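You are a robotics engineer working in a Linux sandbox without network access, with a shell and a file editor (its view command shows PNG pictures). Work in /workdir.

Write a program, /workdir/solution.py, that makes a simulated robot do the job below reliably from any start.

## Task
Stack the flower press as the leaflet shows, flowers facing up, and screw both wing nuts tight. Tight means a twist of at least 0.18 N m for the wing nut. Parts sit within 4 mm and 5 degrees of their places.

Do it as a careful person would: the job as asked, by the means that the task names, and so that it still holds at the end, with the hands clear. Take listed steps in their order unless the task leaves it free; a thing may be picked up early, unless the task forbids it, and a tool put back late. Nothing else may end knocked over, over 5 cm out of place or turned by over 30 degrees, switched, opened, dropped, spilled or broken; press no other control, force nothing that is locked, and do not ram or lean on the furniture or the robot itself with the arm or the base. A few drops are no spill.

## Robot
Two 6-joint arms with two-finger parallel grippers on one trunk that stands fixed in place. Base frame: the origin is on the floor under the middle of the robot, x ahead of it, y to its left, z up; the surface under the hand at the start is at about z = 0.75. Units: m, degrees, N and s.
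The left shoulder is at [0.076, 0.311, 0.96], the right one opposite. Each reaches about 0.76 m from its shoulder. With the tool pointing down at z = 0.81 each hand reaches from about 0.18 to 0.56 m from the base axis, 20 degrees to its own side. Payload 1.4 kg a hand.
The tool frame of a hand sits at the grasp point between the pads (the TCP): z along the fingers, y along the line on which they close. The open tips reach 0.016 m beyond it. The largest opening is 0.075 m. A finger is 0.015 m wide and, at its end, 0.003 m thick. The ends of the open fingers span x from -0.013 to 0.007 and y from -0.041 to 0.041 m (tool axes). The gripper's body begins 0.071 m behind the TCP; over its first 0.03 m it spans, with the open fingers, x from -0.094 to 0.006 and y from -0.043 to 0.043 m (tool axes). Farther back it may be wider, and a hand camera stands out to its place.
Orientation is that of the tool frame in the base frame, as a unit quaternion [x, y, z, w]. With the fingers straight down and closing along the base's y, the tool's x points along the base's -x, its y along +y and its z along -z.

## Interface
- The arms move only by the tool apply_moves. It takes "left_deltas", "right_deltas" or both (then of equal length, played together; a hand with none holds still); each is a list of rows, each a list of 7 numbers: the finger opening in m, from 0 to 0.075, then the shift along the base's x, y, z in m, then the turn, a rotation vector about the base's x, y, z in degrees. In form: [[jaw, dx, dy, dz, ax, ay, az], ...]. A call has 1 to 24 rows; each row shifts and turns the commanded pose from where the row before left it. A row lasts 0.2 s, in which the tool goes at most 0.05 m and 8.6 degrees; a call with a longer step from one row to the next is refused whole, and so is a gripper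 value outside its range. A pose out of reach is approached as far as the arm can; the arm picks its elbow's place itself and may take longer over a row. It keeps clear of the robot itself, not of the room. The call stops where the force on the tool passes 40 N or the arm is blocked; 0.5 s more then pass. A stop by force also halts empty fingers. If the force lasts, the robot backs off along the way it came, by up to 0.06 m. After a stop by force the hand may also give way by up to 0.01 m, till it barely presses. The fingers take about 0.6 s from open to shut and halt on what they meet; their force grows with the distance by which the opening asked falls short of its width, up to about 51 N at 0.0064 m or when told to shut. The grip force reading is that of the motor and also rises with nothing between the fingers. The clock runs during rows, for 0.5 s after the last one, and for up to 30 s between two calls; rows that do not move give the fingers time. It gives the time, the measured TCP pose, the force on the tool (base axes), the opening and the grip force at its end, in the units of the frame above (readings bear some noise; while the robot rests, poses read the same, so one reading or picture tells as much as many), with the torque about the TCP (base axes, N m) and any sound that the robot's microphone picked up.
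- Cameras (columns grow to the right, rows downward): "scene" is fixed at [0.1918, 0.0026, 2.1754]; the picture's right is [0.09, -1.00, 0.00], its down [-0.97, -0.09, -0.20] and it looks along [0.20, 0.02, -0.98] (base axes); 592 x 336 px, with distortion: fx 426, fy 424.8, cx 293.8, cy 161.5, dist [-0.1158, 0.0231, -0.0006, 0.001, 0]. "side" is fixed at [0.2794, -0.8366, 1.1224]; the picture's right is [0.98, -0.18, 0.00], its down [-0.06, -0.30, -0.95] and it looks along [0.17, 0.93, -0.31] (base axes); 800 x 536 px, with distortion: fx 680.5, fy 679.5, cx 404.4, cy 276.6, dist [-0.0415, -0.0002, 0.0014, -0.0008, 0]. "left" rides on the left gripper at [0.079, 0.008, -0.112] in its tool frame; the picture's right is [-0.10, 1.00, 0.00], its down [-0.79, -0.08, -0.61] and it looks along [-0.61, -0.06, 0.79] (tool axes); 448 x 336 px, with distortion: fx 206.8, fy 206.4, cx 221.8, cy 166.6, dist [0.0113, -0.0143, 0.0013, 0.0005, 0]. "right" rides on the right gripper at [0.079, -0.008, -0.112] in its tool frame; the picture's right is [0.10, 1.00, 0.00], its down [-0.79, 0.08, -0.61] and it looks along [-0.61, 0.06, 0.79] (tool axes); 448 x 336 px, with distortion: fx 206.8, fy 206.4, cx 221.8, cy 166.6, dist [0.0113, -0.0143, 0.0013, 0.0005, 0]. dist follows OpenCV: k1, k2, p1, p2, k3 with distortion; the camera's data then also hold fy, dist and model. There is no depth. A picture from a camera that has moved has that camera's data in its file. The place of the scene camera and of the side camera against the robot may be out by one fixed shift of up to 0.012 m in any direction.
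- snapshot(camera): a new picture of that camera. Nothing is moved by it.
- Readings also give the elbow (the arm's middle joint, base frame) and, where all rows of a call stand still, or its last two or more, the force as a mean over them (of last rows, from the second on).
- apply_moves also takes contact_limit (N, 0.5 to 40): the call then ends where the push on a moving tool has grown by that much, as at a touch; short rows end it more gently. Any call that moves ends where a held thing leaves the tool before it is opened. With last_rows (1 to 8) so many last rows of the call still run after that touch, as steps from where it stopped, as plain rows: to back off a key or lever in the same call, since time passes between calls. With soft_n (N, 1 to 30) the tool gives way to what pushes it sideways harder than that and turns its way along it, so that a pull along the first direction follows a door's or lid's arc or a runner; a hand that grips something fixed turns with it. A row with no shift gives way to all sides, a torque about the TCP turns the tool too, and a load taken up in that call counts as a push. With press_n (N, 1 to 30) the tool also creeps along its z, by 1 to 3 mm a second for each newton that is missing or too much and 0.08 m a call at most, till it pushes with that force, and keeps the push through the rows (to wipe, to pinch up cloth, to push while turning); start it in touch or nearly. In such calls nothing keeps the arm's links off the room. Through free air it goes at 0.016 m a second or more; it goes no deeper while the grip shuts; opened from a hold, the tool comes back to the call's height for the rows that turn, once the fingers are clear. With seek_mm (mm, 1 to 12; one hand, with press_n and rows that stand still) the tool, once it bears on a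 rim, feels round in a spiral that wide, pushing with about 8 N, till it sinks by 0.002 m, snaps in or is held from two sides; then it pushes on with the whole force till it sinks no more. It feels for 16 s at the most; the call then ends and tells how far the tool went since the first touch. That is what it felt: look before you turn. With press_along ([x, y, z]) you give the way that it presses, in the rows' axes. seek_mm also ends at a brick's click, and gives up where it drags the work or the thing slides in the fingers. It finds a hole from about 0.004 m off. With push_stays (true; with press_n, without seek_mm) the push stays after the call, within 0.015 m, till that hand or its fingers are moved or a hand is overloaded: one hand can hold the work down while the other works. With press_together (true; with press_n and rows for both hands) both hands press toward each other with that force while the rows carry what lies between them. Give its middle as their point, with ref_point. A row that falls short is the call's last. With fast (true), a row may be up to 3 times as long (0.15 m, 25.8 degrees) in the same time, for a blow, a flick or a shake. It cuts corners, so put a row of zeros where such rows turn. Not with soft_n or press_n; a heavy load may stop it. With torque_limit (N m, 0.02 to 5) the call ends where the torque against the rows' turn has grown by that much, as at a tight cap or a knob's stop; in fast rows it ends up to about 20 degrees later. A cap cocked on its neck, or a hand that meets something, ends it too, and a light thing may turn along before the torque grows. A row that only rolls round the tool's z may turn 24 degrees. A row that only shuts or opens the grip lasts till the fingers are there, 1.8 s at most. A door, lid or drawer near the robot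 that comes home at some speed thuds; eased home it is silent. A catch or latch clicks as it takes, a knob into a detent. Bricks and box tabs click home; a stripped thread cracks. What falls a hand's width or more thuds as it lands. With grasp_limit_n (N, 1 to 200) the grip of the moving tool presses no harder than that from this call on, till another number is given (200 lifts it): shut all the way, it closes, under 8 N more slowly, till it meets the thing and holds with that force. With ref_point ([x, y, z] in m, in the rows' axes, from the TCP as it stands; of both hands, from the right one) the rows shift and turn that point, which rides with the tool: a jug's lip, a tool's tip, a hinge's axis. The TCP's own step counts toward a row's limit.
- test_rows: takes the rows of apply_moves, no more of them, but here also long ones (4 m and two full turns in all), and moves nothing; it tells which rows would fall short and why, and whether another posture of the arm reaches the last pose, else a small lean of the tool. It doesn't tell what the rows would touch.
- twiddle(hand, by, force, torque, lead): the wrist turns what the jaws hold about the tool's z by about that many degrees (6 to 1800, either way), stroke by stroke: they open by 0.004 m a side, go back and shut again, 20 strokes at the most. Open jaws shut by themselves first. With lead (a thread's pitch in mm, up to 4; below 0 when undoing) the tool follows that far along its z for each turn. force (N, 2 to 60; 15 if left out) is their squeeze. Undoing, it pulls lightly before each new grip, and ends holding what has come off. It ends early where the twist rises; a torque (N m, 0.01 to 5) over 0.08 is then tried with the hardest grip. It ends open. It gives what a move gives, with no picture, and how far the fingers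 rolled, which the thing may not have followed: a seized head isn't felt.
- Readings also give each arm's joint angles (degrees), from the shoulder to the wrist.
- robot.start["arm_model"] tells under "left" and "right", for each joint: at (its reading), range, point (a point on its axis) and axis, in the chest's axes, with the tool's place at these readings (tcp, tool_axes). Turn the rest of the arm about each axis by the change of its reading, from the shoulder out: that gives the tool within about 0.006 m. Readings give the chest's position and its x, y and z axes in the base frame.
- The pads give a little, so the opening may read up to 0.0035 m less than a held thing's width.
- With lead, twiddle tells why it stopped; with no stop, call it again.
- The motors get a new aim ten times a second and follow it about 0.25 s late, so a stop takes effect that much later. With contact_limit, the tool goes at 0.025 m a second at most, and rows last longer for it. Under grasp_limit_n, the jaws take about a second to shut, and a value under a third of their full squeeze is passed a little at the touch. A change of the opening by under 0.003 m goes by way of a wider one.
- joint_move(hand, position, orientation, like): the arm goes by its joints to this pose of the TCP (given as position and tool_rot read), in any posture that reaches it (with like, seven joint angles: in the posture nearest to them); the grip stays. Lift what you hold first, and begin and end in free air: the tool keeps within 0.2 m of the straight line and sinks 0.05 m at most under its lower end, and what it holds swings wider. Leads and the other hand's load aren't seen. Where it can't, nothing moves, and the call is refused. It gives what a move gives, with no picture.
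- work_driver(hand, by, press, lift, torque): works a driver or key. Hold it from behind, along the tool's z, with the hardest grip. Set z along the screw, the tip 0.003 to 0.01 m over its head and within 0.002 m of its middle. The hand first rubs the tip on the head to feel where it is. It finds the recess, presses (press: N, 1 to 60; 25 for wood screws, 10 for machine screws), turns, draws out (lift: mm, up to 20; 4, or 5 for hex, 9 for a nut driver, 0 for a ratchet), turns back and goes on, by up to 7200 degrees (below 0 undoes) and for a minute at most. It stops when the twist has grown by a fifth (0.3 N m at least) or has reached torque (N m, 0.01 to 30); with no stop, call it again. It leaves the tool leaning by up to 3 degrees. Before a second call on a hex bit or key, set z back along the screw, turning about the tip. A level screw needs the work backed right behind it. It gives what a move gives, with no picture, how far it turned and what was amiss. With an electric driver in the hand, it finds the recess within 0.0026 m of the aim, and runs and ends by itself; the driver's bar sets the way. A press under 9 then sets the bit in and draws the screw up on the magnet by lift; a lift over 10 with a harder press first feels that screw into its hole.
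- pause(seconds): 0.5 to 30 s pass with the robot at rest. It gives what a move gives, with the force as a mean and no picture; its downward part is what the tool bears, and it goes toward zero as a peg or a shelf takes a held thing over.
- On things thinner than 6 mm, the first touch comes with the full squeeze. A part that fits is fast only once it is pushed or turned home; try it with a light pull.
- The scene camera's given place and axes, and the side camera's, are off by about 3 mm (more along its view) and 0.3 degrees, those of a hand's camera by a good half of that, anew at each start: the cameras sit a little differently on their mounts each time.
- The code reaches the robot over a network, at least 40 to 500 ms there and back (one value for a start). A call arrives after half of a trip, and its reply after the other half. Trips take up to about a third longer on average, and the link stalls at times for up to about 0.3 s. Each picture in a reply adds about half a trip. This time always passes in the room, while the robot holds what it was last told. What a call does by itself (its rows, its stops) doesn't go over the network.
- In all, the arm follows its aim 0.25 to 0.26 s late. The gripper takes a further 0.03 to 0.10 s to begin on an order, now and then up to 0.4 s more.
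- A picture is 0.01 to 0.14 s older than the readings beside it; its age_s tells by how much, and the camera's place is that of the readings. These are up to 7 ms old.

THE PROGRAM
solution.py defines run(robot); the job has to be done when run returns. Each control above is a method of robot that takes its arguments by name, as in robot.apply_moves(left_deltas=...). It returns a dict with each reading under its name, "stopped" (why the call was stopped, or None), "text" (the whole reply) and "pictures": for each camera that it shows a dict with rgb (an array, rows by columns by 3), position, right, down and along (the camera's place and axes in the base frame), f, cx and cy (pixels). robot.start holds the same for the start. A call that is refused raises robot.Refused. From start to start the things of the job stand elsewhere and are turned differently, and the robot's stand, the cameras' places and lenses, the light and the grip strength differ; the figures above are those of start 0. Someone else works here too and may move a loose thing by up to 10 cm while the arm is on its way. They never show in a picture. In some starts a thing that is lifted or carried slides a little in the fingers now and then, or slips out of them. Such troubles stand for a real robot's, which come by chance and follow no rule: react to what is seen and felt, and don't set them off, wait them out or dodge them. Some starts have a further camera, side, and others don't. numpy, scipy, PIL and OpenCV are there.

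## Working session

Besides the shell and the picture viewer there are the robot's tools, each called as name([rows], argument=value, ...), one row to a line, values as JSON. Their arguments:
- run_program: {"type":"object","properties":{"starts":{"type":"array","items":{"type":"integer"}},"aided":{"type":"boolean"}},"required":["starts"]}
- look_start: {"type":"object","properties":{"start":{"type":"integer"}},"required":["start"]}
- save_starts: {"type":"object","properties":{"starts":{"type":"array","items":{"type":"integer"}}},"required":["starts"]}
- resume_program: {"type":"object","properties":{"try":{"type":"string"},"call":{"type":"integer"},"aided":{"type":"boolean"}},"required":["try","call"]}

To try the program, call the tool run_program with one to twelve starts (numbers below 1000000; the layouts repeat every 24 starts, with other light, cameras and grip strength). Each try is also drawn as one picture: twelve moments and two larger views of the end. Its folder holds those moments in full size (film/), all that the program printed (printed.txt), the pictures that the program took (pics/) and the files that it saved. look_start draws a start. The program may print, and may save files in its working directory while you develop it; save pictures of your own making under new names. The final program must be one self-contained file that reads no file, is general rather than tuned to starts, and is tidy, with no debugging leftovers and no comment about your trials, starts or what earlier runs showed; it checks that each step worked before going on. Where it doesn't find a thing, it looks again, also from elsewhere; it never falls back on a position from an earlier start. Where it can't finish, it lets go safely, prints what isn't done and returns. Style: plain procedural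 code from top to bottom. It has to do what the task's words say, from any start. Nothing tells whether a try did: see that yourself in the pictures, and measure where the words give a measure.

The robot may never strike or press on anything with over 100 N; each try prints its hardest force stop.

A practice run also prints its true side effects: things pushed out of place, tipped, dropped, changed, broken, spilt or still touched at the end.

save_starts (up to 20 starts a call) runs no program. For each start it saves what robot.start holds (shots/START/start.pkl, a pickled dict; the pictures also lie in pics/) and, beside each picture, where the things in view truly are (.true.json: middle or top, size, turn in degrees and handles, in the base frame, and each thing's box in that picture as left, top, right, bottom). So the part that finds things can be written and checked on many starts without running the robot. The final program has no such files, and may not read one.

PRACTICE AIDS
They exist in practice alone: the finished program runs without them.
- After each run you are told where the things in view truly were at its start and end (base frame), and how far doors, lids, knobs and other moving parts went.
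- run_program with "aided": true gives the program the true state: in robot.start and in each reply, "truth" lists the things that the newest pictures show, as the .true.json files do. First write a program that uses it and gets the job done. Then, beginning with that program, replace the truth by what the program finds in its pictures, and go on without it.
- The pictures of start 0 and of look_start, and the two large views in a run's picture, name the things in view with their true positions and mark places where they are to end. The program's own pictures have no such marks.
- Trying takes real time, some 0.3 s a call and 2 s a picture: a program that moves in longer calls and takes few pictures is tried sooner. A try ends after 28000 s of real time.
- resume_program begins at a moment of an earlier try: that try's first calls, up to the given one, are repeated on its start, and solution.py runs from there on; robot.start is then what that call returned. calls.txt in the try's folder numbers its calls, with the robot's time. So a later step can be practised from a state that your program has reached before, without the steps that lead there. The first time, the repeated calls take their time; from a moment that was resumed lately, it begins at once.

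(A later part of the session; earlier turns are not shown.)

run_program(starts=[1,2,3,4], aided=true)

```text
start 1: the program ran to its end; ended at 1400 s after 597 calls; force stops 0; side effects: none; picture: runs/025_start1/film.png
truly, at the start (base frame, m): press base middle [0.554, 0.125, 0.778], turned -83.0 degrees; corrugated spacer middle [0.424, 0.374, 0.763], turned -79.0 degrees; pink flower blotter middle [0.447, -0.159, 0.763], turned -80.0 degrees; corrugated spacer middle [0.509, 0.39, 0.763], turned -79.0 degrees; yellow flower blotter middle [0.618, -0.127, 0.763], turned -80.0 degrees; corrugated spacer middle [0.595, 0.407, 0.763], turned -79.0 degrees; blue flower blotter middle [0.361, -0.175, 0.763], turned -80.0 degrees; corrugated spacer middle [0.68, 0.423, 0.763], turned -79.0 degrees; press board middle [0.351, -0.128, 0.77], turned 94.0 degrees; washer middle [0.456, 0.124, 0.764], turned -89.0 degrees; washer middle [0.456, 0.072, 0.764], turned -89.0 degrees; wing nut middle [0.336, 0.244, 0.758], turned -109.0 degrees; wing nut middle [0.641, 0.119, 0.758], turned 41.0 degrees; washer rest middle [0.456, 0.098, 0.756], turned -89.0 degrees; drying rest middle [0.49, -0.151, 0.756], turned -80.0 degrees; drying rest middle [0.552, 0.399, 0.756], turned -79.0 degrees
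truly, at the end (base frame, m): press base middle [0.375, 0.091, 0.778], turned -92.0 degrees; corrugated spacer middle [0.375, 0.09, 0.766], turned 88.0 degrees; pink flower blotter middle [0.377, 0.091, 0.769], turned -92.0 degrees; corrugated spacer middle [0.375, 0.091, 0.771], turned 88.0 degrees; yellow flower blotter middle [0.377, 0.091, 0.774], turned -92.0 degrees; corrugated spacer middle [0.375, 0.091, 0.776], turned 88.0 degrees; blue flower blotter middle [0.376, 0.091, 0.778], turned -92.0 degrees; corrugated spacer middle [0.376, 0.091, 0.781], turned 88.0 degrees; press board middle [0.376, 0.091, 0.788], turned 88.0 degrees; washer middle [0.456, 0.124, 0.764], turned -89.0 degrees; washer middle [0.456, 0.072, 0.764], turned -89.0 degrees; wing nut middle [0.336, 0.244, 0.758], turned -109.0 degrees; wing nut middle [0.641, 0.119, 0.758], turned 41.0 degrees; washer rest middle [0.456, 0.098, 0.756], turned -89.0 degrees; drying rest middle [0.552, 0.398, 0.756], turned -79.0 degrees; drying rest middle [0.489, -0.151, 0.756], turned -80.0 degrees
While checking the board: the base is not where it was seen
While checking the board: the base is not where it was seen
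While checking the board: the base is not where it was seen
While checking the board: the base is not where it was seen
While checking the board: the base is not where it was seen
While checking the board: the base is not where it was seen
While checking the board: the base is not where it was seen
Not done: checking the board, putting on a washer, putting on a washer, putting on a wing nut, screwing down a wing nut, putting on a wing nut, screwing down a wing nut, tightening the first wing nut again

start 2: the program crashed; ended at 1377 s after 601 calls; force stops 0; side effects: pr nut0 is still touched; picture: runs/025_start2/film.png
truly, at the start (base frame, m): press base middle [0.54, 0.025, 0.778], turned -106.0 degrees; corrugated spacer middle [0.404, 0.355, 0.763], turned -110.0 degrees; pink flower blotter middle [0.504, -0.271, 0.763], turned -87.0 degrees; corrugated spacer middle [0.486, 0.325, 0.763], turned -110.0 degrees; yellow flower blotter middle [0.678, -0.263, 0.763], turned -87.0 degrees; corrugated spacer middle [0.567, 0.295, 0.763], turned -110.0 degrees; blue flower blotter middle [0.417, -0.275, 0.763], turned -87.0 degrees; corrugated spacer middle [0.649, 0.265, 0.763], turned -110.0 degrees; press board middle [0.541, -0.233, 0.77], turned -133.0 degrees; washer middle [0.399, 0.064, 0.764], turned -104.0 degrees; washer middle [0.386, 0.014, 0.764], turned -104.0 degrees; wing nut middle [0.361, -0.105, 0.758], turned -82.0 degrees; wing nut middle [0.647, 0.122, 0.758], turned -128.0 degrees; washer rest middle [0.393, 0.039, 0.756], turned -104.0 degrees; drying rest middle [0.526, 0.31, 0.756], turned -110.0 degrees; drying rest middle [0.548, -0.269, 0.756], turned -87.0 degrees
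truly, at the end (base frame, m): press base middle [0.465, 0.018, 0.778], turned -97.0 degrees; corrugated spacer middle [0.465, 0.017, 0.766], turned 83.0 degrees; pink flower blotter middle [0.465, 0.019, 0.769], turned -97.0 degrees; corrugated spacer middle [0.464, 0.017, 0.771], turned 83.0 degrees; yellow flower blotter middle [0.464, 0.019, 0.774], turned -96.0 degrees; corrugated spacer middle [0.464, 0.017, 0.776], turned 83.0 degrees; blue flower blotter middle [0.466, 0.019, 0.778], turned -96.0 degrees; corrugated spacer middle [0.465, 0.017, 0.781], turned 84.0 degrees; press board middle [0.465, 0.019, 0.788], turned -96.0 degrees; washer middle [0.475, 0.103, 0.795], turned 160.0 degrees; washer middle [0.455, -0.066, 0.795], turned -9.0 degrees; wing nut middle [0.45, -0.065, 0.847], turned -58.0 degrees; wing nut middle [0.647, 0.122, 0.758], turned -128.0 degrees; washer rest middle [0.393, 0.039, 0.756], turned -104.0 degrees; drying rest middle [0.548, -0.269, 0.756], turned -87.0 degrees; flower press leaflet middle [0.851, -0.042, 0.883], turned -86.0 degrees
Traceback (most recent call last):
  File "solution.py", line 1969, in run
    try: _run(Tap(robot))
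         ~~~~^^^^^^^^^^^^
  File "solution.py", line 1860, in run
    step(*arguments)
    ~~~~^^^^^^^^^^^^
  File "solution.py", line 1771, in put_on_nut
    onto_bolt(hand, side, middle + 90)
    ~~~~~~~~~^^^^^^^^^^^^^^^^^^^^^^^^^
  File "solution.py", line 1634, in onto_bolt
    gap_now()
    ~~~~~~~^^
  File "solution.py", line 1626, in gap_now
    return apply(held_ring(view), (0, 0, -thickness)) - see_tip(view, side)
                 ~~~~~~~~~^^^^^^
  File "solution.py", line 1921, in held_ring
    r=_hr(view); DEV['ring']=r; return r
  File "solution.py", line 1574, in held_ring
    found = nut_over_press(view, frame, 0.005) if held['kind'] == 'nut' else ring_near(whole, 'washer', frame, 0.005)
            ~~~~~~~~~~~~~~^^^^^^^^^^^^^^^^^^^^
  File "solution.py", line 1927, in nut_over_press
    r=_np(view,frame,reach); DEV['rfit']=r['fit']
  File "solution.py", line 1565, in nut_over_press
    return nut_near({**view, 'image': np.clip(yellow - wood - 0.1, 0, 0.3)}, frame, reach, 0.00025)
  File "solution.py", line 844, in nut_near
    scores = np.array([cv2.matchTemplate(image, nut_silhouette(eye, yaw, step, size), cv2.TM_CCOEFF_NORMED)
                       ~~~~~~~~~~~~~~~~~^^^^^^^^^^^^^^^^^^^^^^^^^^^^^^^^^^^^^^^^^^^^^^^^^^^^^^^^^^^^^^^^^^^
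cv2.error: OpenCV(4.12.0) /io/opencv/modules/imgproc/src/templmatch.cpp:1168: error: (-215:Assertion failed) (depth == CV_8U || depth == CV_32F) && type == _templ.type() && _img.dims() <= 2 in function 'matchTemplate'

start 3: the program crashed; ended at 1265 s after 589 calls; force stops 0; side effects: pr nut0 is still touched; picture: runs/025_start3/film.png
truly, at the start (base frame, m): press base middle [0.547, 0.184, 0.778], turned 18.0 degrees; corrugated spacer middle [0.336, 0.436, 0.763], turned -86.0 degrees; pink flower blotter middle [0.413, -0.04, 0.763], turned -90.0 degrees; corrugated spacer middle [0.423, 0.442, 0.763], turned -86.0 degrees; yellow flower blotter middle [0.587, -0.04, 0.763], turned -90.0 degrees; corrugated spacer middle [0.51, 0.447, 0.763], turned -86.0 degrees; blue flower blotter middle [0.326, -0.041, 0.763], turned -90.0 degrees; corrugated spacer middle [0.596, 0.453, 0.763], turned -86.0 degrees; press board middle [0.503, -0.191, 0.763], turned 83.0 degrees; washer middle [0.31, 0.179, 0.764], turned -64.0 degrees; washer middle [0.333, 0.132, 0.764], turned -64.0 degrees; wing nut middle [0.318, 0.244, 0.758], turned -156.0 degrees; wing nut middle [0.396, 0.23, 0.758], turned 72.0 degrees; washer rest middle [0.321, 0.156, 0.756], turned -64.0 degrees; drying rest middle [0.457, -0.04, 0.756], turned -90.0 degrees; drying rest middle [0.466, 0.445, 0.756], turned -86.0 degrees
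truly, at the end (base frame, m): press base middle [0.468, 0.196, 0.778], turned 86.0 degrees; corrugated spacer middle [0.467, 0.195, 0.766], turned 85.0 degrees; pink flower blotter middle [0.469, 0.197, 0.769], turned -94.0 degrees; corrugated spacer middle [0.467, 0.195, 0.771], turned 86.0 degrees; yellow flower blotter middle [0.467, 0.195, 0.774], turned -94.0 degrees; corrugated spacer middle [0.467, 0.195, 0.776], turned 86.0 degrees; blue flower blotter middle [0.467, 0.197, 0.778], turned -94.0 degrees; corrugated spacer middle [0.469, 0.195, 0.781], turned 86.0 degrees; press board middle [0.468, 0.195, 0.788], turned 85.0 degrees; washer middle [0.461, 0.111, 0.795], turned -25.0 degrees; washer middle [0.475, 0.282, 0.803], turned 177.0 degrees; wing nut middle [0.457, 0.112, 0.843], turned -116.0 degrees; wing nut middle [0.396, 0.23, 0.758], turned 72.0 degrees; washer rest middle [0.321, 0.155, 0.756], turned -64.0 degrees; drying rest middle [0.457, -0.04, 0.756], turned -90.0 degrees; flower press leaflet middle [0.8, 0.132, 0.883], turned -83.0 degrees
Traceback (most recent call last):
  File "solution.py", line 1969, in run
    try: _run(Tap(robot))
         ~~~~^^^^^^^^^^^^
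  File "solution.py", line 1860, in run
    step(*arguments)
    ~~~~^^^^^^^^^^^^
  File "solution.py", line 1771, in put_on_nut
    onto_bolt(hand, side, middle + 90)
    ~~~~~~~~~^^^^^^^^^^^^^^^^^^^^^^^^^
  File "solution.py", line 1634, in onto_bolt
    gap_now()
    ~~~~~~~^^
  File "solution.py", line 1626, in gap_now
    return apply(held_ring(view), (0, 0, -thickness)) - see_tip(view, side)
                 ~~~~~~~~~^^^^^^
  File "solution.py", line 1921, in held_ring
    r=_hr(view); DEV['ring']=r; return r
  File "solution.py", line 1574, in held_ring
    found = nut_over_press(view, frame, 0.005) if held['kind'] == 'nut' else ring_near(whole, 'washer', frame, 0.005)
            ~~~~~~~~~~~~~~^^^^^^^^^^^^^^^^^^^^
  File "solution.py", line 1927, in nut_over_press
    r=_np(view,frame,reach); DEV['rfit']=r['fit']
  File "solution.py", line 1565, in nut_over_press
    return nut_near({**view, 'image': np.clip(yellow - wood - 0.1, 0, 0.3)}, frame, reach, 0.00025)
  File "solution.py", line 844, in nut_near
    scores = np.array([cv2.matchTemplate(image, nut_silhouette(eye, yaw, step, size), cv2.TM_CCOEFF_NORMED)
                       ~~~~~~~~~~~~~~~~~^^^^^^^^^^^^^^^^^^^^^^^^^^^^^^^^^^^^^^^^^^^^^^^^^^^^^^^^^^^^^^^^^^^
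cv2.error: OpenCV(4.12.0) /io/opencv/modules/imgproc/src/templmatch.cpp:1168: error: (-215:Assertion failed) (depth == CV_8U || depth == CV_32F) && type == _templ.type() && _img.dims() <= 2 in function 'matchTemplate'

start 4: the program crashed; ended at 1573 s after 772 calls; force stops 0; side effects: pr nut1 is still touched; picture: runs/025_start4/film.png
truly, at the start (base frame, m): press base middle [0.57, 0.068, 0.778], turned 3.0 degrees; corrugated spacer middle [0.357, 0.232, 0.763], turned -87.0 degrees; pink flower blotter middle [0.532, -0.252, 0.763], turned -92.0 degrees; corrugated spacer middle [0.443, 0.237, 0.763], turned -87.0 degrees; yellow flower blotter middle [0.706, -0.259, 0.763], turned -92.0 degrees; corrugated spacer middle [0.53, 0.242, 0.763], turned -87.0 degrees; blue flower blotter middle [0.445, -0.248, 0.763], turned -93.0 degrees; corrugated spacer middle [0.617, 0.247, 0.763], turned -87.0 degrees; press board middle [0.512, -0.25, 0.77], turned -119.0 degrees; washer middle [0.423, 0.014, 0.764], turned -92.0 degrees; washer middle [0.42, -0.038, 0.764], turned -92.0 degrees; wing nut middle [0.597, -0.048, 0.758], turned 134.0 degrees; wing nut middle [0.348, 0.024, 0.758], turned 117.0 degrees; washer rest middle [0.422, -0.012, 0.756], turned -92.0 degrees; drying rest middle [0.487, 0.24, 0.756], turned -87.0 degrees; drying rest middle [0.576, -0.253, 0.756], turned -92.0 degrees
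truly, at the end (base frame, m): press base middle [0.373, -0.183, 0.778], turned -91.0 degrees; corrugated spacer middle [0.374, -0.185, 0.766], turned -91.0 degrees; pink flower blotter middle [0.372, -0.183, 0.769], turned -91.0 degrees; corrugated spacer middle [0.373, -0.184, 0.771], turned -91.0 degrees; yellow flower blotter middle [0.374, -0.183, 0.774], turned -91.0 degrees; corrugated spacer middle [0.374, -0.183, 0.776], turned -91.0 degrees; blue flower blotter middle [0.374, -0.184, 0.778], turned -91.0 degrees; corrugated spacer middle [0.372, -0.184, 0.781], turned -91.0 degrees; press board middle [0.372, -0.184, 0.788], turned -91.0 degrees; washer middle [0.375, -0.098, 0.795], turned -149.0 degrees; washer middle [0.373, -0.269, 0.795], turned -8.0 degrees; wing nut middle [0.597, -0.048, 0.758], turned 134.0 degrees; wing nut middle [0.368, -0.266, 0.848], turned 93.0 degrees; drying rest middle [0.576, -0.253, 0.756], turned -92.0 degrees; washer rest middle [0.421, -0.013, 0.756], turned -92.0 degrees; drying rest middle [0.487, 0.24, 0.756], turned -87.0 degrees
While placing the base: the base is not where it was seen
While putting on a washer: the base is not where it was seen
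While putting on a washer: the base is not where it was seen
While putting on a washer: the base is not where it was seen
While putting on a washer: the base is not where it was seen
Traceback (most recent call last):
  File "solution.py", line 1969, in run
    try: _run(Tap(robot))
         ~~~~^^^^^^^^^^^^
  File "solution.py", line 1860, in run
    step(*arguments)
    ~~~~^^^^^^^^^^^^
  File "solution.py", line 1771, in put_on_nut
    onto_bolt(hand, side, middle + 90)
    ~~~~~~~~~^^^^^^^^^^^^^^^^^^^^^^^^^
  File "solution.py", line 1634, in onto_bolt
    gap_now()
    ~~~~~~~^^
  File "solution.py", line 1626, in gap_now
    return apply(held_ring(view), (0, 0, -thickness)) - see_tip(view, side)
                 ~~~~~~~~~^^^^^^
  File "solution.py", line 1921, in held_ring
    r=_hr(view); DEV['ring']=r; return r
  File "solution.py", line 1574, in held_ring
    found = nut_over_press(view, frame, 0.005) if held['kind'] == 'nut' else ring_near(whole, 'washer', frame, 0.005)
            ~~~~~~~~~~~~~~^^^^^^^^^^^^^^^^^^^^
  File "solution.py", line 1927, in nut_over_press
    r=_np(view,frame,reach); DEV['rfit']=r['fit']
  File "solution.py", line 1565, in nut_over_press
    return nut_near({**view, 'image': np.clip(yellow - wood - 0.1, 0, 0.3)}, frame, reach, 0.00025)
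  File "solution.py", line 844, in nut_near
    scores = np.array([cv2.matchTemplate(image, nut_silhouette(eye, yaw, step, size), cv2.TM_CCOEFF_NORMED)
                       ~~~~~~~~~~~~~~~~~^^^^^^^^^^^^^^^^^^^^^^^^^^^^^^^^^^^^^^^^^^^^^^^^^^^^^^^^^^^^^^^^^^^
cv2.error: OpenCV(4.12.0) /io/opencv/modules/imgproc/src/templmatch.cpp:1168: error: (-215:Assertion failed) (depth == CV_8U || depth == CV_32F) && type == _templ.type() && _img.dims() <= 2 in function 'matchTemplate'
```

```bash
cd /workdir && cat src/40_handle.py src/50_stack.py
```

```text
# ---------------------------------------------------------------- handling flat parts

def survey():
    """With both arms out of the way, look over the whole table."""
    for hand in SIDE:
        park(hand)
    view = take_view('scene')
    return view, find_parts(view)


def stack_height():
    return sum(SIZE[kind][2] for kind in state['stack'])


def base_part():
    return {'kind': 'base', 'at': state['base']}


def clear_of_press(poses, balls=HAND_BALLS):
    """Whether balls on the hand stay off the bolts and the stack, for an array of tool poses."""
    local = (inverse(state['base']) @ poses)[..., None, :3, :]
    centres = (local[..., :3] @ balls[:, :3, None])[..., 0] + local[..., 3]
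    beyond = np.maximum(np.abs(centres) - [0.11, 0.03, BOLT_HEIGHT], 0)
    return (np.linalg.norm(beyond, axis=-1) > balls[:, 3]).all(-1)


def grip_on(end, pitch, roll):
    """A tool pose in a flat part's frame: the fingers beside it, near the end that is under the camera."""
    depth = 0.0072 + 0.00012 * abs(roll) - 0.004 * abs(np.sin(np.radians(pitch)))
    return turn(end) @ shift(GRIP_X, 0, -depth) @ hang(0, pitch, roll) @ shift(z=-TIP)


def grip_choices(rolls=(0, 4, -4, 8, -8), pitches=(0, 10, -10, 20, 30)):
    """The grips on a flat part, and what speaks against each."""
    choices = list(itertools.product((0, 180), pitches, rolls))
    return (np.array([grip_on(*choice) for choice in choices]),
            np.array([0.12 * abs(pitch) + 0.8 * abs(roll) for _, pitch, roll in choices]))


def comfort(hand, poses, rise):
    """How well a hand reaches poses and the way above them: 0 at best, very low where it does not."""
    margin = np.minimum(ease(hand, poses), ease(hand, shift(z=rise) @ poses))
    return np.where(margin > 0, np.minimum(margin, 14) - 14, -1000)


def look_at(hand, part, freedom):
    """Fit a part in a new picture of a hand's camera; None if it is not there."""
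    view = take_view(hand)
    fit = refine(view, part, freedom)
    for widen in (1, 2):
        if not sound(fit):
            correction = search(view, [part], part['at'], freedom * widen)
            fit = refine(view, {**part, 'at': correction @ part['at']}, freedom)
    return fit if sound(fit, 0.65) else None


def press_at(view, base):
    """The base and its stack as one part, with those of their edges that stand out in a view."""
    if not state['stack']:
        return {'kind': 'base', 'at': base}
    layers, rows = [('base', np.eye(4)), (state['stack'][-1], state['top'])], []
    for (kind, place), (other, other_place) in itertools.permutations(layers):
        points, normals, sides = outline(kind, holes=False)
        points = apply(place, points)
        beside = without(view, corners({'kind': other, 'at': base @ other_place}), margin=1)
        keep = seen(beside, project(view, apply(base, points + 0.002 * normals)))
        rows.append((points[keep], normals[keep], sides[keep]))
    return {'kind': 'base', 'at': base, 'outline': tuple(np.concatenate(column) for column in zip(*rows))}


def see_base(view, guess, *hidden):
    """The base's pose in a hand's view, apart from what hides it."""
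    view = without(view, *hidden, margin=2)
    for widen in (0, 1, 2):
        if widen:
            guess = search(view, [press_at(view, guess)], guess,
                           spread([6 * widen, 6 * widen, 1], [0.3, 0.3, 3 * widen])) @ guess
        fit = refine(view, press_at(view, guess), spread([4, 4, 1.5], [0.4, 0.4, 1.5]))
        if sound(fit, 0.75 - 0.07 * widen):
            return fit['at']
    raise Trouble('the base is not where it was seen')


def inspect(hand, part, grip):
    """From above the place of a grip, find just where a part lies."""
    for rise, back in ((0.07, 0.0), (0.12, 0.03)):
        hover = shift(z=rise) @ part['at'] @ grip @ shift(x=back)
        travel(hand, within_reach(hand, hover), jaw=OPEN)
        fit = look_at(hand, part, spread([5, 5, 6], [6, 4, 2]))
        if fit:
            return fit
    raise Trouble(f"the {part['kind']} is not where it was seen")


def close_on(hand, goal, opening):
    """Come down round a thing with open fingers and shut them. Gives the width of what they hold."""
    goal = shift(z=max(TABLE - 0.001 - apply(goal, (0.004, 0, TIP))[2], 0)) @ goal
    move(hand, raised(hand, goal, 0.024), jaw=opening, speed=0.12, settle=1)
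    trim(hand, raised(hand, goal, 0.019), 0.002)
    steer(hand, shift(z=0.001) @ goal)
    trim(hand, goal, 0.002)
    return set_jaw(hand, 0.0)


def grasp(hand, kind, goal, opening):
    if not WIDTHS[kind][0] < close_on(hand, goal, opening) < WIDTHS[kind][1]:
        raise Trouble(f'the fingers missed the {kind}')


def touch_down(hand, touch):
    """Feel down to a pose at which the tool must touch something, and learn its true height from that."""
    move(hand, raised(hand, touch, 0.024), speed=0.12, settle=1)
    trim(hand, raised(hand, touch, 0.02), 0.002)
    for step in (0.014, *[0.006] * 6):
        before = tool_at(hand)[2, 3]
        move(hand, shift(z=-step) @ aim_of(hand), speed=0.06, settle=1)
        if before - tool_at(hand)[2, 3] < 0.0025:
            break
    excess = tool_at(hand)[2, 3] - touch[2, 3]
    if abs(excess) > 0.01:
        raise Trouble('the fingers do not touch at the height they should')
    state['errors'][hand] = state['errors'][hand] - excess * np.eye(len(ERROR_SPREAD))[12]
    state['shift'][hand] = arm_shift(hand, state['errors'][hand])


def rise(hand, by, jaw=None):
    move(hand, raised(hand, aim_of(hand), by), speed=0.1, jaw=jaw, settle=1)


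def held_fit(view):
    """Find where the flat part sits in the fingers; if it has slid, its near hole tells how far."""
    held = state['held']
    if width_of(view['camera']) < 0.045:
        raise Trouble(f"the {held['kind']} slipped out of the fingers")
    pose, freedom = view['tool'] @ held['at'], spread([1.5, 0.6, 1], [1, 1.5, 0.6])
    fit = refine(view, {'kind': held['kind'], 'at': pose}, freedom, (3, 2, 2), GRIP_X)
    if not (fit['sides'][4] > 0.6 and fit['fit'] > 0.7):
        for slide, droop in itertools.product(np.linspace(-0.015, 0.015, 11), np.radians([0, 5, 10, 16])):
            start = pose @ shift(GRIP_X) @ spin(1, droop) @ shift(slide - GRIP_X)
            other = refine(view, {**fit, 'at': start}, freedom, (3, 2), GRIP_X)
            if other['sides'][4] > 0.7 and other['fit'] > fit['fit'] + 0.1 - 0.3 * (fit['sides'][4] < 0.15):
                fit = other
    if fit['fit'] < 0.45:
        raise Trouble(f"the {held['kind']} is not seen in the fingers")
    held['at'] = inverse(view['tool']) @ fit['at']
    return fit


def pick_up(hand, part, grip):
    """Take a flat part. In the hand, its x points away from the camera."""
    end = turn(0 if grip[0, 0] < 0 else 180)
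    grasp(hand, 'plate', part['at'] @ grip, 0.07)
    state['held'] = {'kind': part['kind'], 'hand': hand, 'from': part['at'] @ end,
                     'at': inverse(tool_at(hand)) @ part['at'] @ end}
    state['held']['at'][1, 3] = (inverse(grip) @ end)[1, 3]
    rise(hand, 0.05)
    held_fit(take_view(hand))


def let_go(hand, opening=0.07):
    set_jaw(hand, opening)
    state['held'] = None
    rise(hand, 0.06)


def put_down(hand, place):
    """Lay the held part at a place."""
    goal = place @ inverse(state['held']['at'])
    travel(hand, raised(hand, goal, 0.03), speed=0.15)
    if state['held']['kind'] in RINGS:
        touch_down(hand, goal)
        move(hand, tool_at(hand), speed=0.05)
    else:
        trim(hand, raised(hand, goal, 0.02), 0.003)
        steer(hand, goal, speed=0.05)
    let_go(hand, min(width_of(hand) + 0.015, OPEN))


def drag(hand, part, way):
    """Pull a flat part along with the tips of the shut fingers, leaning as far as the reach needs."""
    start = shift(*part['at'][:3, 3])
    leans = itertools.product((25, 35, 42, 48, 54), (80, -80))
    poses = [start @ hang(azimuth_of(hand, start) + side, 0, -np.sign(side) * lean) @ shift(z=-TIP) for lean, side in leans]
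    poses = np.array([[pose, shift(*way) @ pose] for pose in poses])
    scores = (comfort(hand, poses, 0.02) - 1000 * ~clear_of_press(poses)).min(1) - 0.1 * np.arange(len(poses))
    if scores.max() < -100:
        raise Trouble(f"the {part['kind']} is out of reach")
    touch = poses[scores.argmax(), 0]
    travel(hand, raised(hand, touch, 0.03), jaw=0.0)
    trim(hand, raised(hand, touch, 0.012), 0.003)
    pressed = shift(z=-0.013) @ nudge(aim_of(hand), touch, tool_at(hand))
    move(hand, pressed, speed=0.05, settle=1)
    pressed[2, 3] = min(pressed[2, 3], touch[2, 3] - 0.010)
    follow(hand, [shift(*way * t) @ pressed for t in np.linspace(0, 1, int(np.linalg.norm(way) / 0.006) + 2)])
    for _ in range(2):
        left = (touch[:2, 3] + way - tool_at(hand)[:2, 3]) @ way / (way @ way)
        move(hand, shift(*way * max(left, 0)) @ aim_of(hand), speed=0.04, settle=1)
    move(hand, shift(z=0.05) @ tool_at(hand), speed=0.1)
# ---------------------------------------------------------------- putting a hole over a bolt

def next_aim(misses, clearance):
    """The likeliest place for a hole to drop on its bolt, given the measured places where it did not."""
    grid = np.stack(np.meshgrid(*[np.linspace(-0.004, 0.004, 33)] * 2), -1)
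    odds = 1 / (1 + (grid ** 2).sum(-1) / 0.0012 ** 2) ** 2
    for miss in misses:
        odds *= 1 - 0.7 * np.exp(-(((grid - miss) ** 2).sum(-1) / clearance ** 2) ** 2)
    return grid.reshape(-1, 2)[ndimage.gaussian_filter(odds, 3).argmax()]


def peck(hand, low, stroke):
    """Go up, round and straight down to a pose. On the same way, friction leaves about the same error."""
    high = shift(z=stroke) @ low
    aside = shift(*turn(azimuth_of(hand, low))[:2, :2] @ (-0.005, 0.005))
    move(hand, shift(z=high[2, 3] - aim_of(hand)[2, 3]) @ aim_of(hand), aside @ high, high, low, speed=0.06, settle=1)


def find_bolt(hand, gap_now, clearance, depth, sink):
    """Peck at a bolt until the held thing's hole sinks over it, by up to depth.

    gap_now() measures the way from the bolt's tip to the hole. The first peck ends in the air.
    """
    centred = shift(*-gap_now()) @ aim_of(hand)
    peck(hand, shift(z=0.006) @ centred, 0.016)
    centred = shift(*-gap_now()) @ aim_of(hand)
    misses = []
    for attempt in range(20):
        aim = next_aim(misses, clearance)
        peck(hand, shift(*aim, -depth) @ centred, depth + 0.012)
        gap = gap_now()
        if gap[2] < -sink and np.linalg.norm(gap[:2]) < 0.004:
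            return
        misses.append(gap[:2])
        centred = shift(*(aim - gap[:2]) * max(0.3, 1 / (attempt + 1.4))) @ centred
    raise Trouble(f"the {state['held']['kind']} does not go on the bolt")


# ---------------------------------------------------------------- stacking

def watch_far_bolt(hand):
    """Bring a hand's camera to look in along the base at the far bolt; gives the base as it sees it."""
    tip = bolt_tip(state['base'], 1)
    leans = list(itertools.product(range(-70, 71, 10), (-45, -35)))
    poses = np.array([sighting(hand, tip[:3, 3], yaw_of(tip) + aside, pitch, 0.21) for aside, pitch in leans])
    scores = comfort(hand, poses, 0.02) - [0.2 * (abs(aside) + pitch) for aside, pitch in leans]
    travel(hand, within_reach(hand, poses[scores.argmax()]), height=0.9, jaw=OPEN)
    return see_base(take_view(hand), state['base'])


def held_over_base(hand):
    """The held part's pose on the base, as its own hand's camera sees the near ends of both."""
    view = take_view(hand)
    part = held_fit(view)
    state['base'] = see_base(view, level(state['base'], BASE_TOP), corners(part, 0.001))
    return inverse(state['base']) @ part['at']


def seen_from_far_end(hand, kind, pose):
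    """Make a part's pose on the base exact at the far end, with the watching hand's camera."""
    view = take_view(hand)
    part = {'kind': kind, 'at': state['watched'] @ pose}
    state['watched'] = see_base(view, state['watched'], corners(part, 0.003))
    part['at'] = state['watched'] @ pose
    freedom = spread([0.4, 0.5, 1.5], [1.5, 2, 1])
    starts = [part['at'] @ shift(-BOLT_X) @ spin(1, -tilt) @ turn(yaw) @ shift(BOLT_X)
              for tilt in np.radians([0, 3, -3, 7, 11]) for yaw in (0, 1.5, -1.5)]
    fits = [refine(view, {**part, 'at': start}, freedom, (4, 2.5, 2), -BOLT_X) for start in starts]
    fit = max(fits, key=lambda fit: np.nansum(fit['sides'] * [1, 0, 0.5, 0.5, 1]))
    if not np.any(fit['sides'][[0, 4]] > 0.55):
        raise Trouble(f'the far end of the {kind} is not seen')
    return inverse(state['watched']) @ fit['at']


def hole_gaps(kind, pose):
    """The ways from the near and the far bolt's tip to the holes in a part's underside."""
    return np.array([apply(pose, (x, 0, -SIZE[kind][2])) - (x, 0, BOLT_HEIGHT) for x in (-BOLT_X, BOLT_X)])


def hole_pose(kind, height, tilt=3.5):
    """A part's pose on the base with its near hole at a height over the bolt's tip and its far end raised."""
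    return shift(-BOLT_X, 0, BOLT_HEIGHT + height) @ spin(1, -np.radians(tilt)) @ shift(BOLT_X, 0, SIZE[kind][2])


def lay_on_bolts(hand):
    """Thread the held part on the near bolt, then on the far one, and let it down."""
    kind, watcher = state['held']['kind'], PARTNER[hand]

    def measure():
        return seen_from_far_end(watcher, kind, held_over_base(hand))

    def corrected(pose, wanted):
        goal = state['base'] @ wanted @ inverse(state['base'] @ pose) @ tool_at(hand)
        return nudge(aim_of(hand), goal, tool_at(hand))

    state['watched'] = watch_far_bolt(watcher)
    beside = shift(y=-0.085 * SIDE[hand]) @ hole_pose(kind, 0.03)
    travel(hand, state['base'] @ beside @ inverse(state['held']['at']), 0.85, speed=0.15)
    held_fit(take_view(hand))
    move(hand, corrected(held_over_base(hand), hole_pose(kind, 0.022)), speed=0.1, settle=1)
    move(hand, corrected(measure(), hole_pose(kind, 0.014)), speed=0.08, settle=1)
    find_bolt(hand, lambda: state['base'][:3, :3] @ hole_gaps(kind, held_over_base(hand))[0], 0.001, 0.007, 0.0025)

    pose = measure()
    for attempt in range(10):
        if hole_gaps(kind, pose)[1, 2] < -0.0045:
            break
        if attempt:
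            move(hand, shift(z=0.016) @ aim_of(hand), speed=0.05, settle=1)
            pose = measure()
        if hole_gaps(kind, pose)[0, 2] > -0.001:
            raise Trouble(f'the {kind} came off the near bolt')
        move(hand, corrected(pose, hole_pose(kind, hole_gaps(kind, pose)[0, 2])), speed=0.04)
        for _ in range(3):
            move(hand, shift(z=-0.02 - hole_gaps(kind, pose)[0, 2]) @ aim_of(hand), speed=0.04, settle=1)
            pose = measure()
            if np.any(hole_gaps(kind, pose)[:, 2] < (-0.0175, -0.0045)):
                break
    else:
        raise Trouble(f'the {kind} does not go on the far bolt')

    lowest = stack_height() - BOLT_HEIGHT + max(0.0095 - SIZE[kind][2], 0.001)
    move(hand, corrected(pose, hole_pose(kind, min(lowest, hole_gaps(kind, pose)[0, 2]), tilt=1)), speed=0.04, settle=1)
    let_go(hand)
    state['stack'].append(kind)
    state['top'], state['placer'] = shift(z=stack_height()), (hand, aim_of(hand))


def pat_down():
    """Pat both ends of the stack with the shut fingers."""
    for hand in SIDE:
        park(PARTNER[hand])
        spot = facing_away(hand, state['base']) @ shift(-0.06, 0, stack_height())
        poses = np.array([spot @ hang(heading, 15) @ shift(z=-TIP) for heading in range(-90, 91, 15)])
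        pose = poses[comfort(hand, poses, 0.05).argmax()]
        travel(hand, raised(hand, pose, 0.05), jaw=0.0)
        move(hand, shift(z=-0.008) @ pose, raised(hand, pose, 0.06), speed=0.05)


def check_top():
    """Make sure from both ends that the top part lies flat and square on the stack, and note just where."""
    (hand, above), kind, seat = state['placer'], state['stack'][-1], shift(z=stack_height())
    if state['retry']:
        pat_down()
        state['watched'] = watch_far_bolt(PARTNER[hand])
        travel(hand, raised(hand, above, 0.015 * state['retry']), jaw=OPEN)
    view = take_view(hand)
    base = see_base(view, level(state['base'], BASE_TOP))
    state['base'] = level(base, BASE_TOP)
    near = refine(view, {'kind': kind, 'at': base @ seat}, spread([1.5, 1, 0.5], [0.2, 0.2, 0.4]), (3, 2, 2))
    far = hole_gaps(kind, seen_from_far_end(PARTNER[hand], kind, seat))[1] - hole_gaps(kind, seat)[1]
    if not np.any(near['sides'][[1, 4]] > 0.4) or np.abs(far[:2]).max() > 0.004 or far[2] > 0.012:
        raise Trouble(f'the {kind} does not lie flat on the stack')
    offsets = np.clip([(hole_gaps(kind, inverse(base) @ near['at']) - hole_gaps(kind, seat))[0], far], -0.001, 0.001)
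    state['top'] = seat @ shift(*offsets.mean(0)[:2]) @ spin(2, (offsets[1, 1] - offsets[0, 1]) / (2 * BOLT_X))


def plan_transfer(hand, part):
    """The best grip for taking a part to the bolts: its score, the grip, and the base turned to match."""
    grips, strains = grip_choices()
    ends = np.array([turn(0 if grip[0, 0] < 0 else 180) for grip in grips])
    first = comfort(hand, part['at'] @ grips, 0.015) - strains - 1000 * ~clear_of_press(part['at'] @ grips)
    base = facing_away(hand, state['base'])
    scores = first + 1.5 * comfort(hand, base @ shift(z=stack_height() + 0.01) @ ends @ grips, 0.05)
    return scores.max(), grips[scores.argmax()], base


def stack_part(kind):
    """Find the nearest part of a kind, pull it into reach if need be, and put it on the bolts."""
    for _ in range(4):
        _, parts = survey()
        loose = [part for part in parts if part['kind'] != 'base' and overlap(part, base_part()) < 0.5]
        choices = [(hand, part) for hand in SIDE for part in loose if part['kind'] == kind]
        if not choices:
            raise Trouble(f'no {kind} is to be seen')
        hand, part = min(choices, key=lambda choice: radius_of(choice[0], choice[1]['at']))
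        score, grip, base = plan_transfer(hand, part)
        if score > -9 or radius_of(hand, part['at']) < 0.47 or not pull_closer(
                hand, part, [other for other in parts if other is not part]):
            break
    if score < -100:
        raise Trouble(f'the {kind} is out of reach')
    state['base'] = base
    pick_up(hand, inspect(hand, part, grip), grip)
    lay_on_bolts(hand)
```

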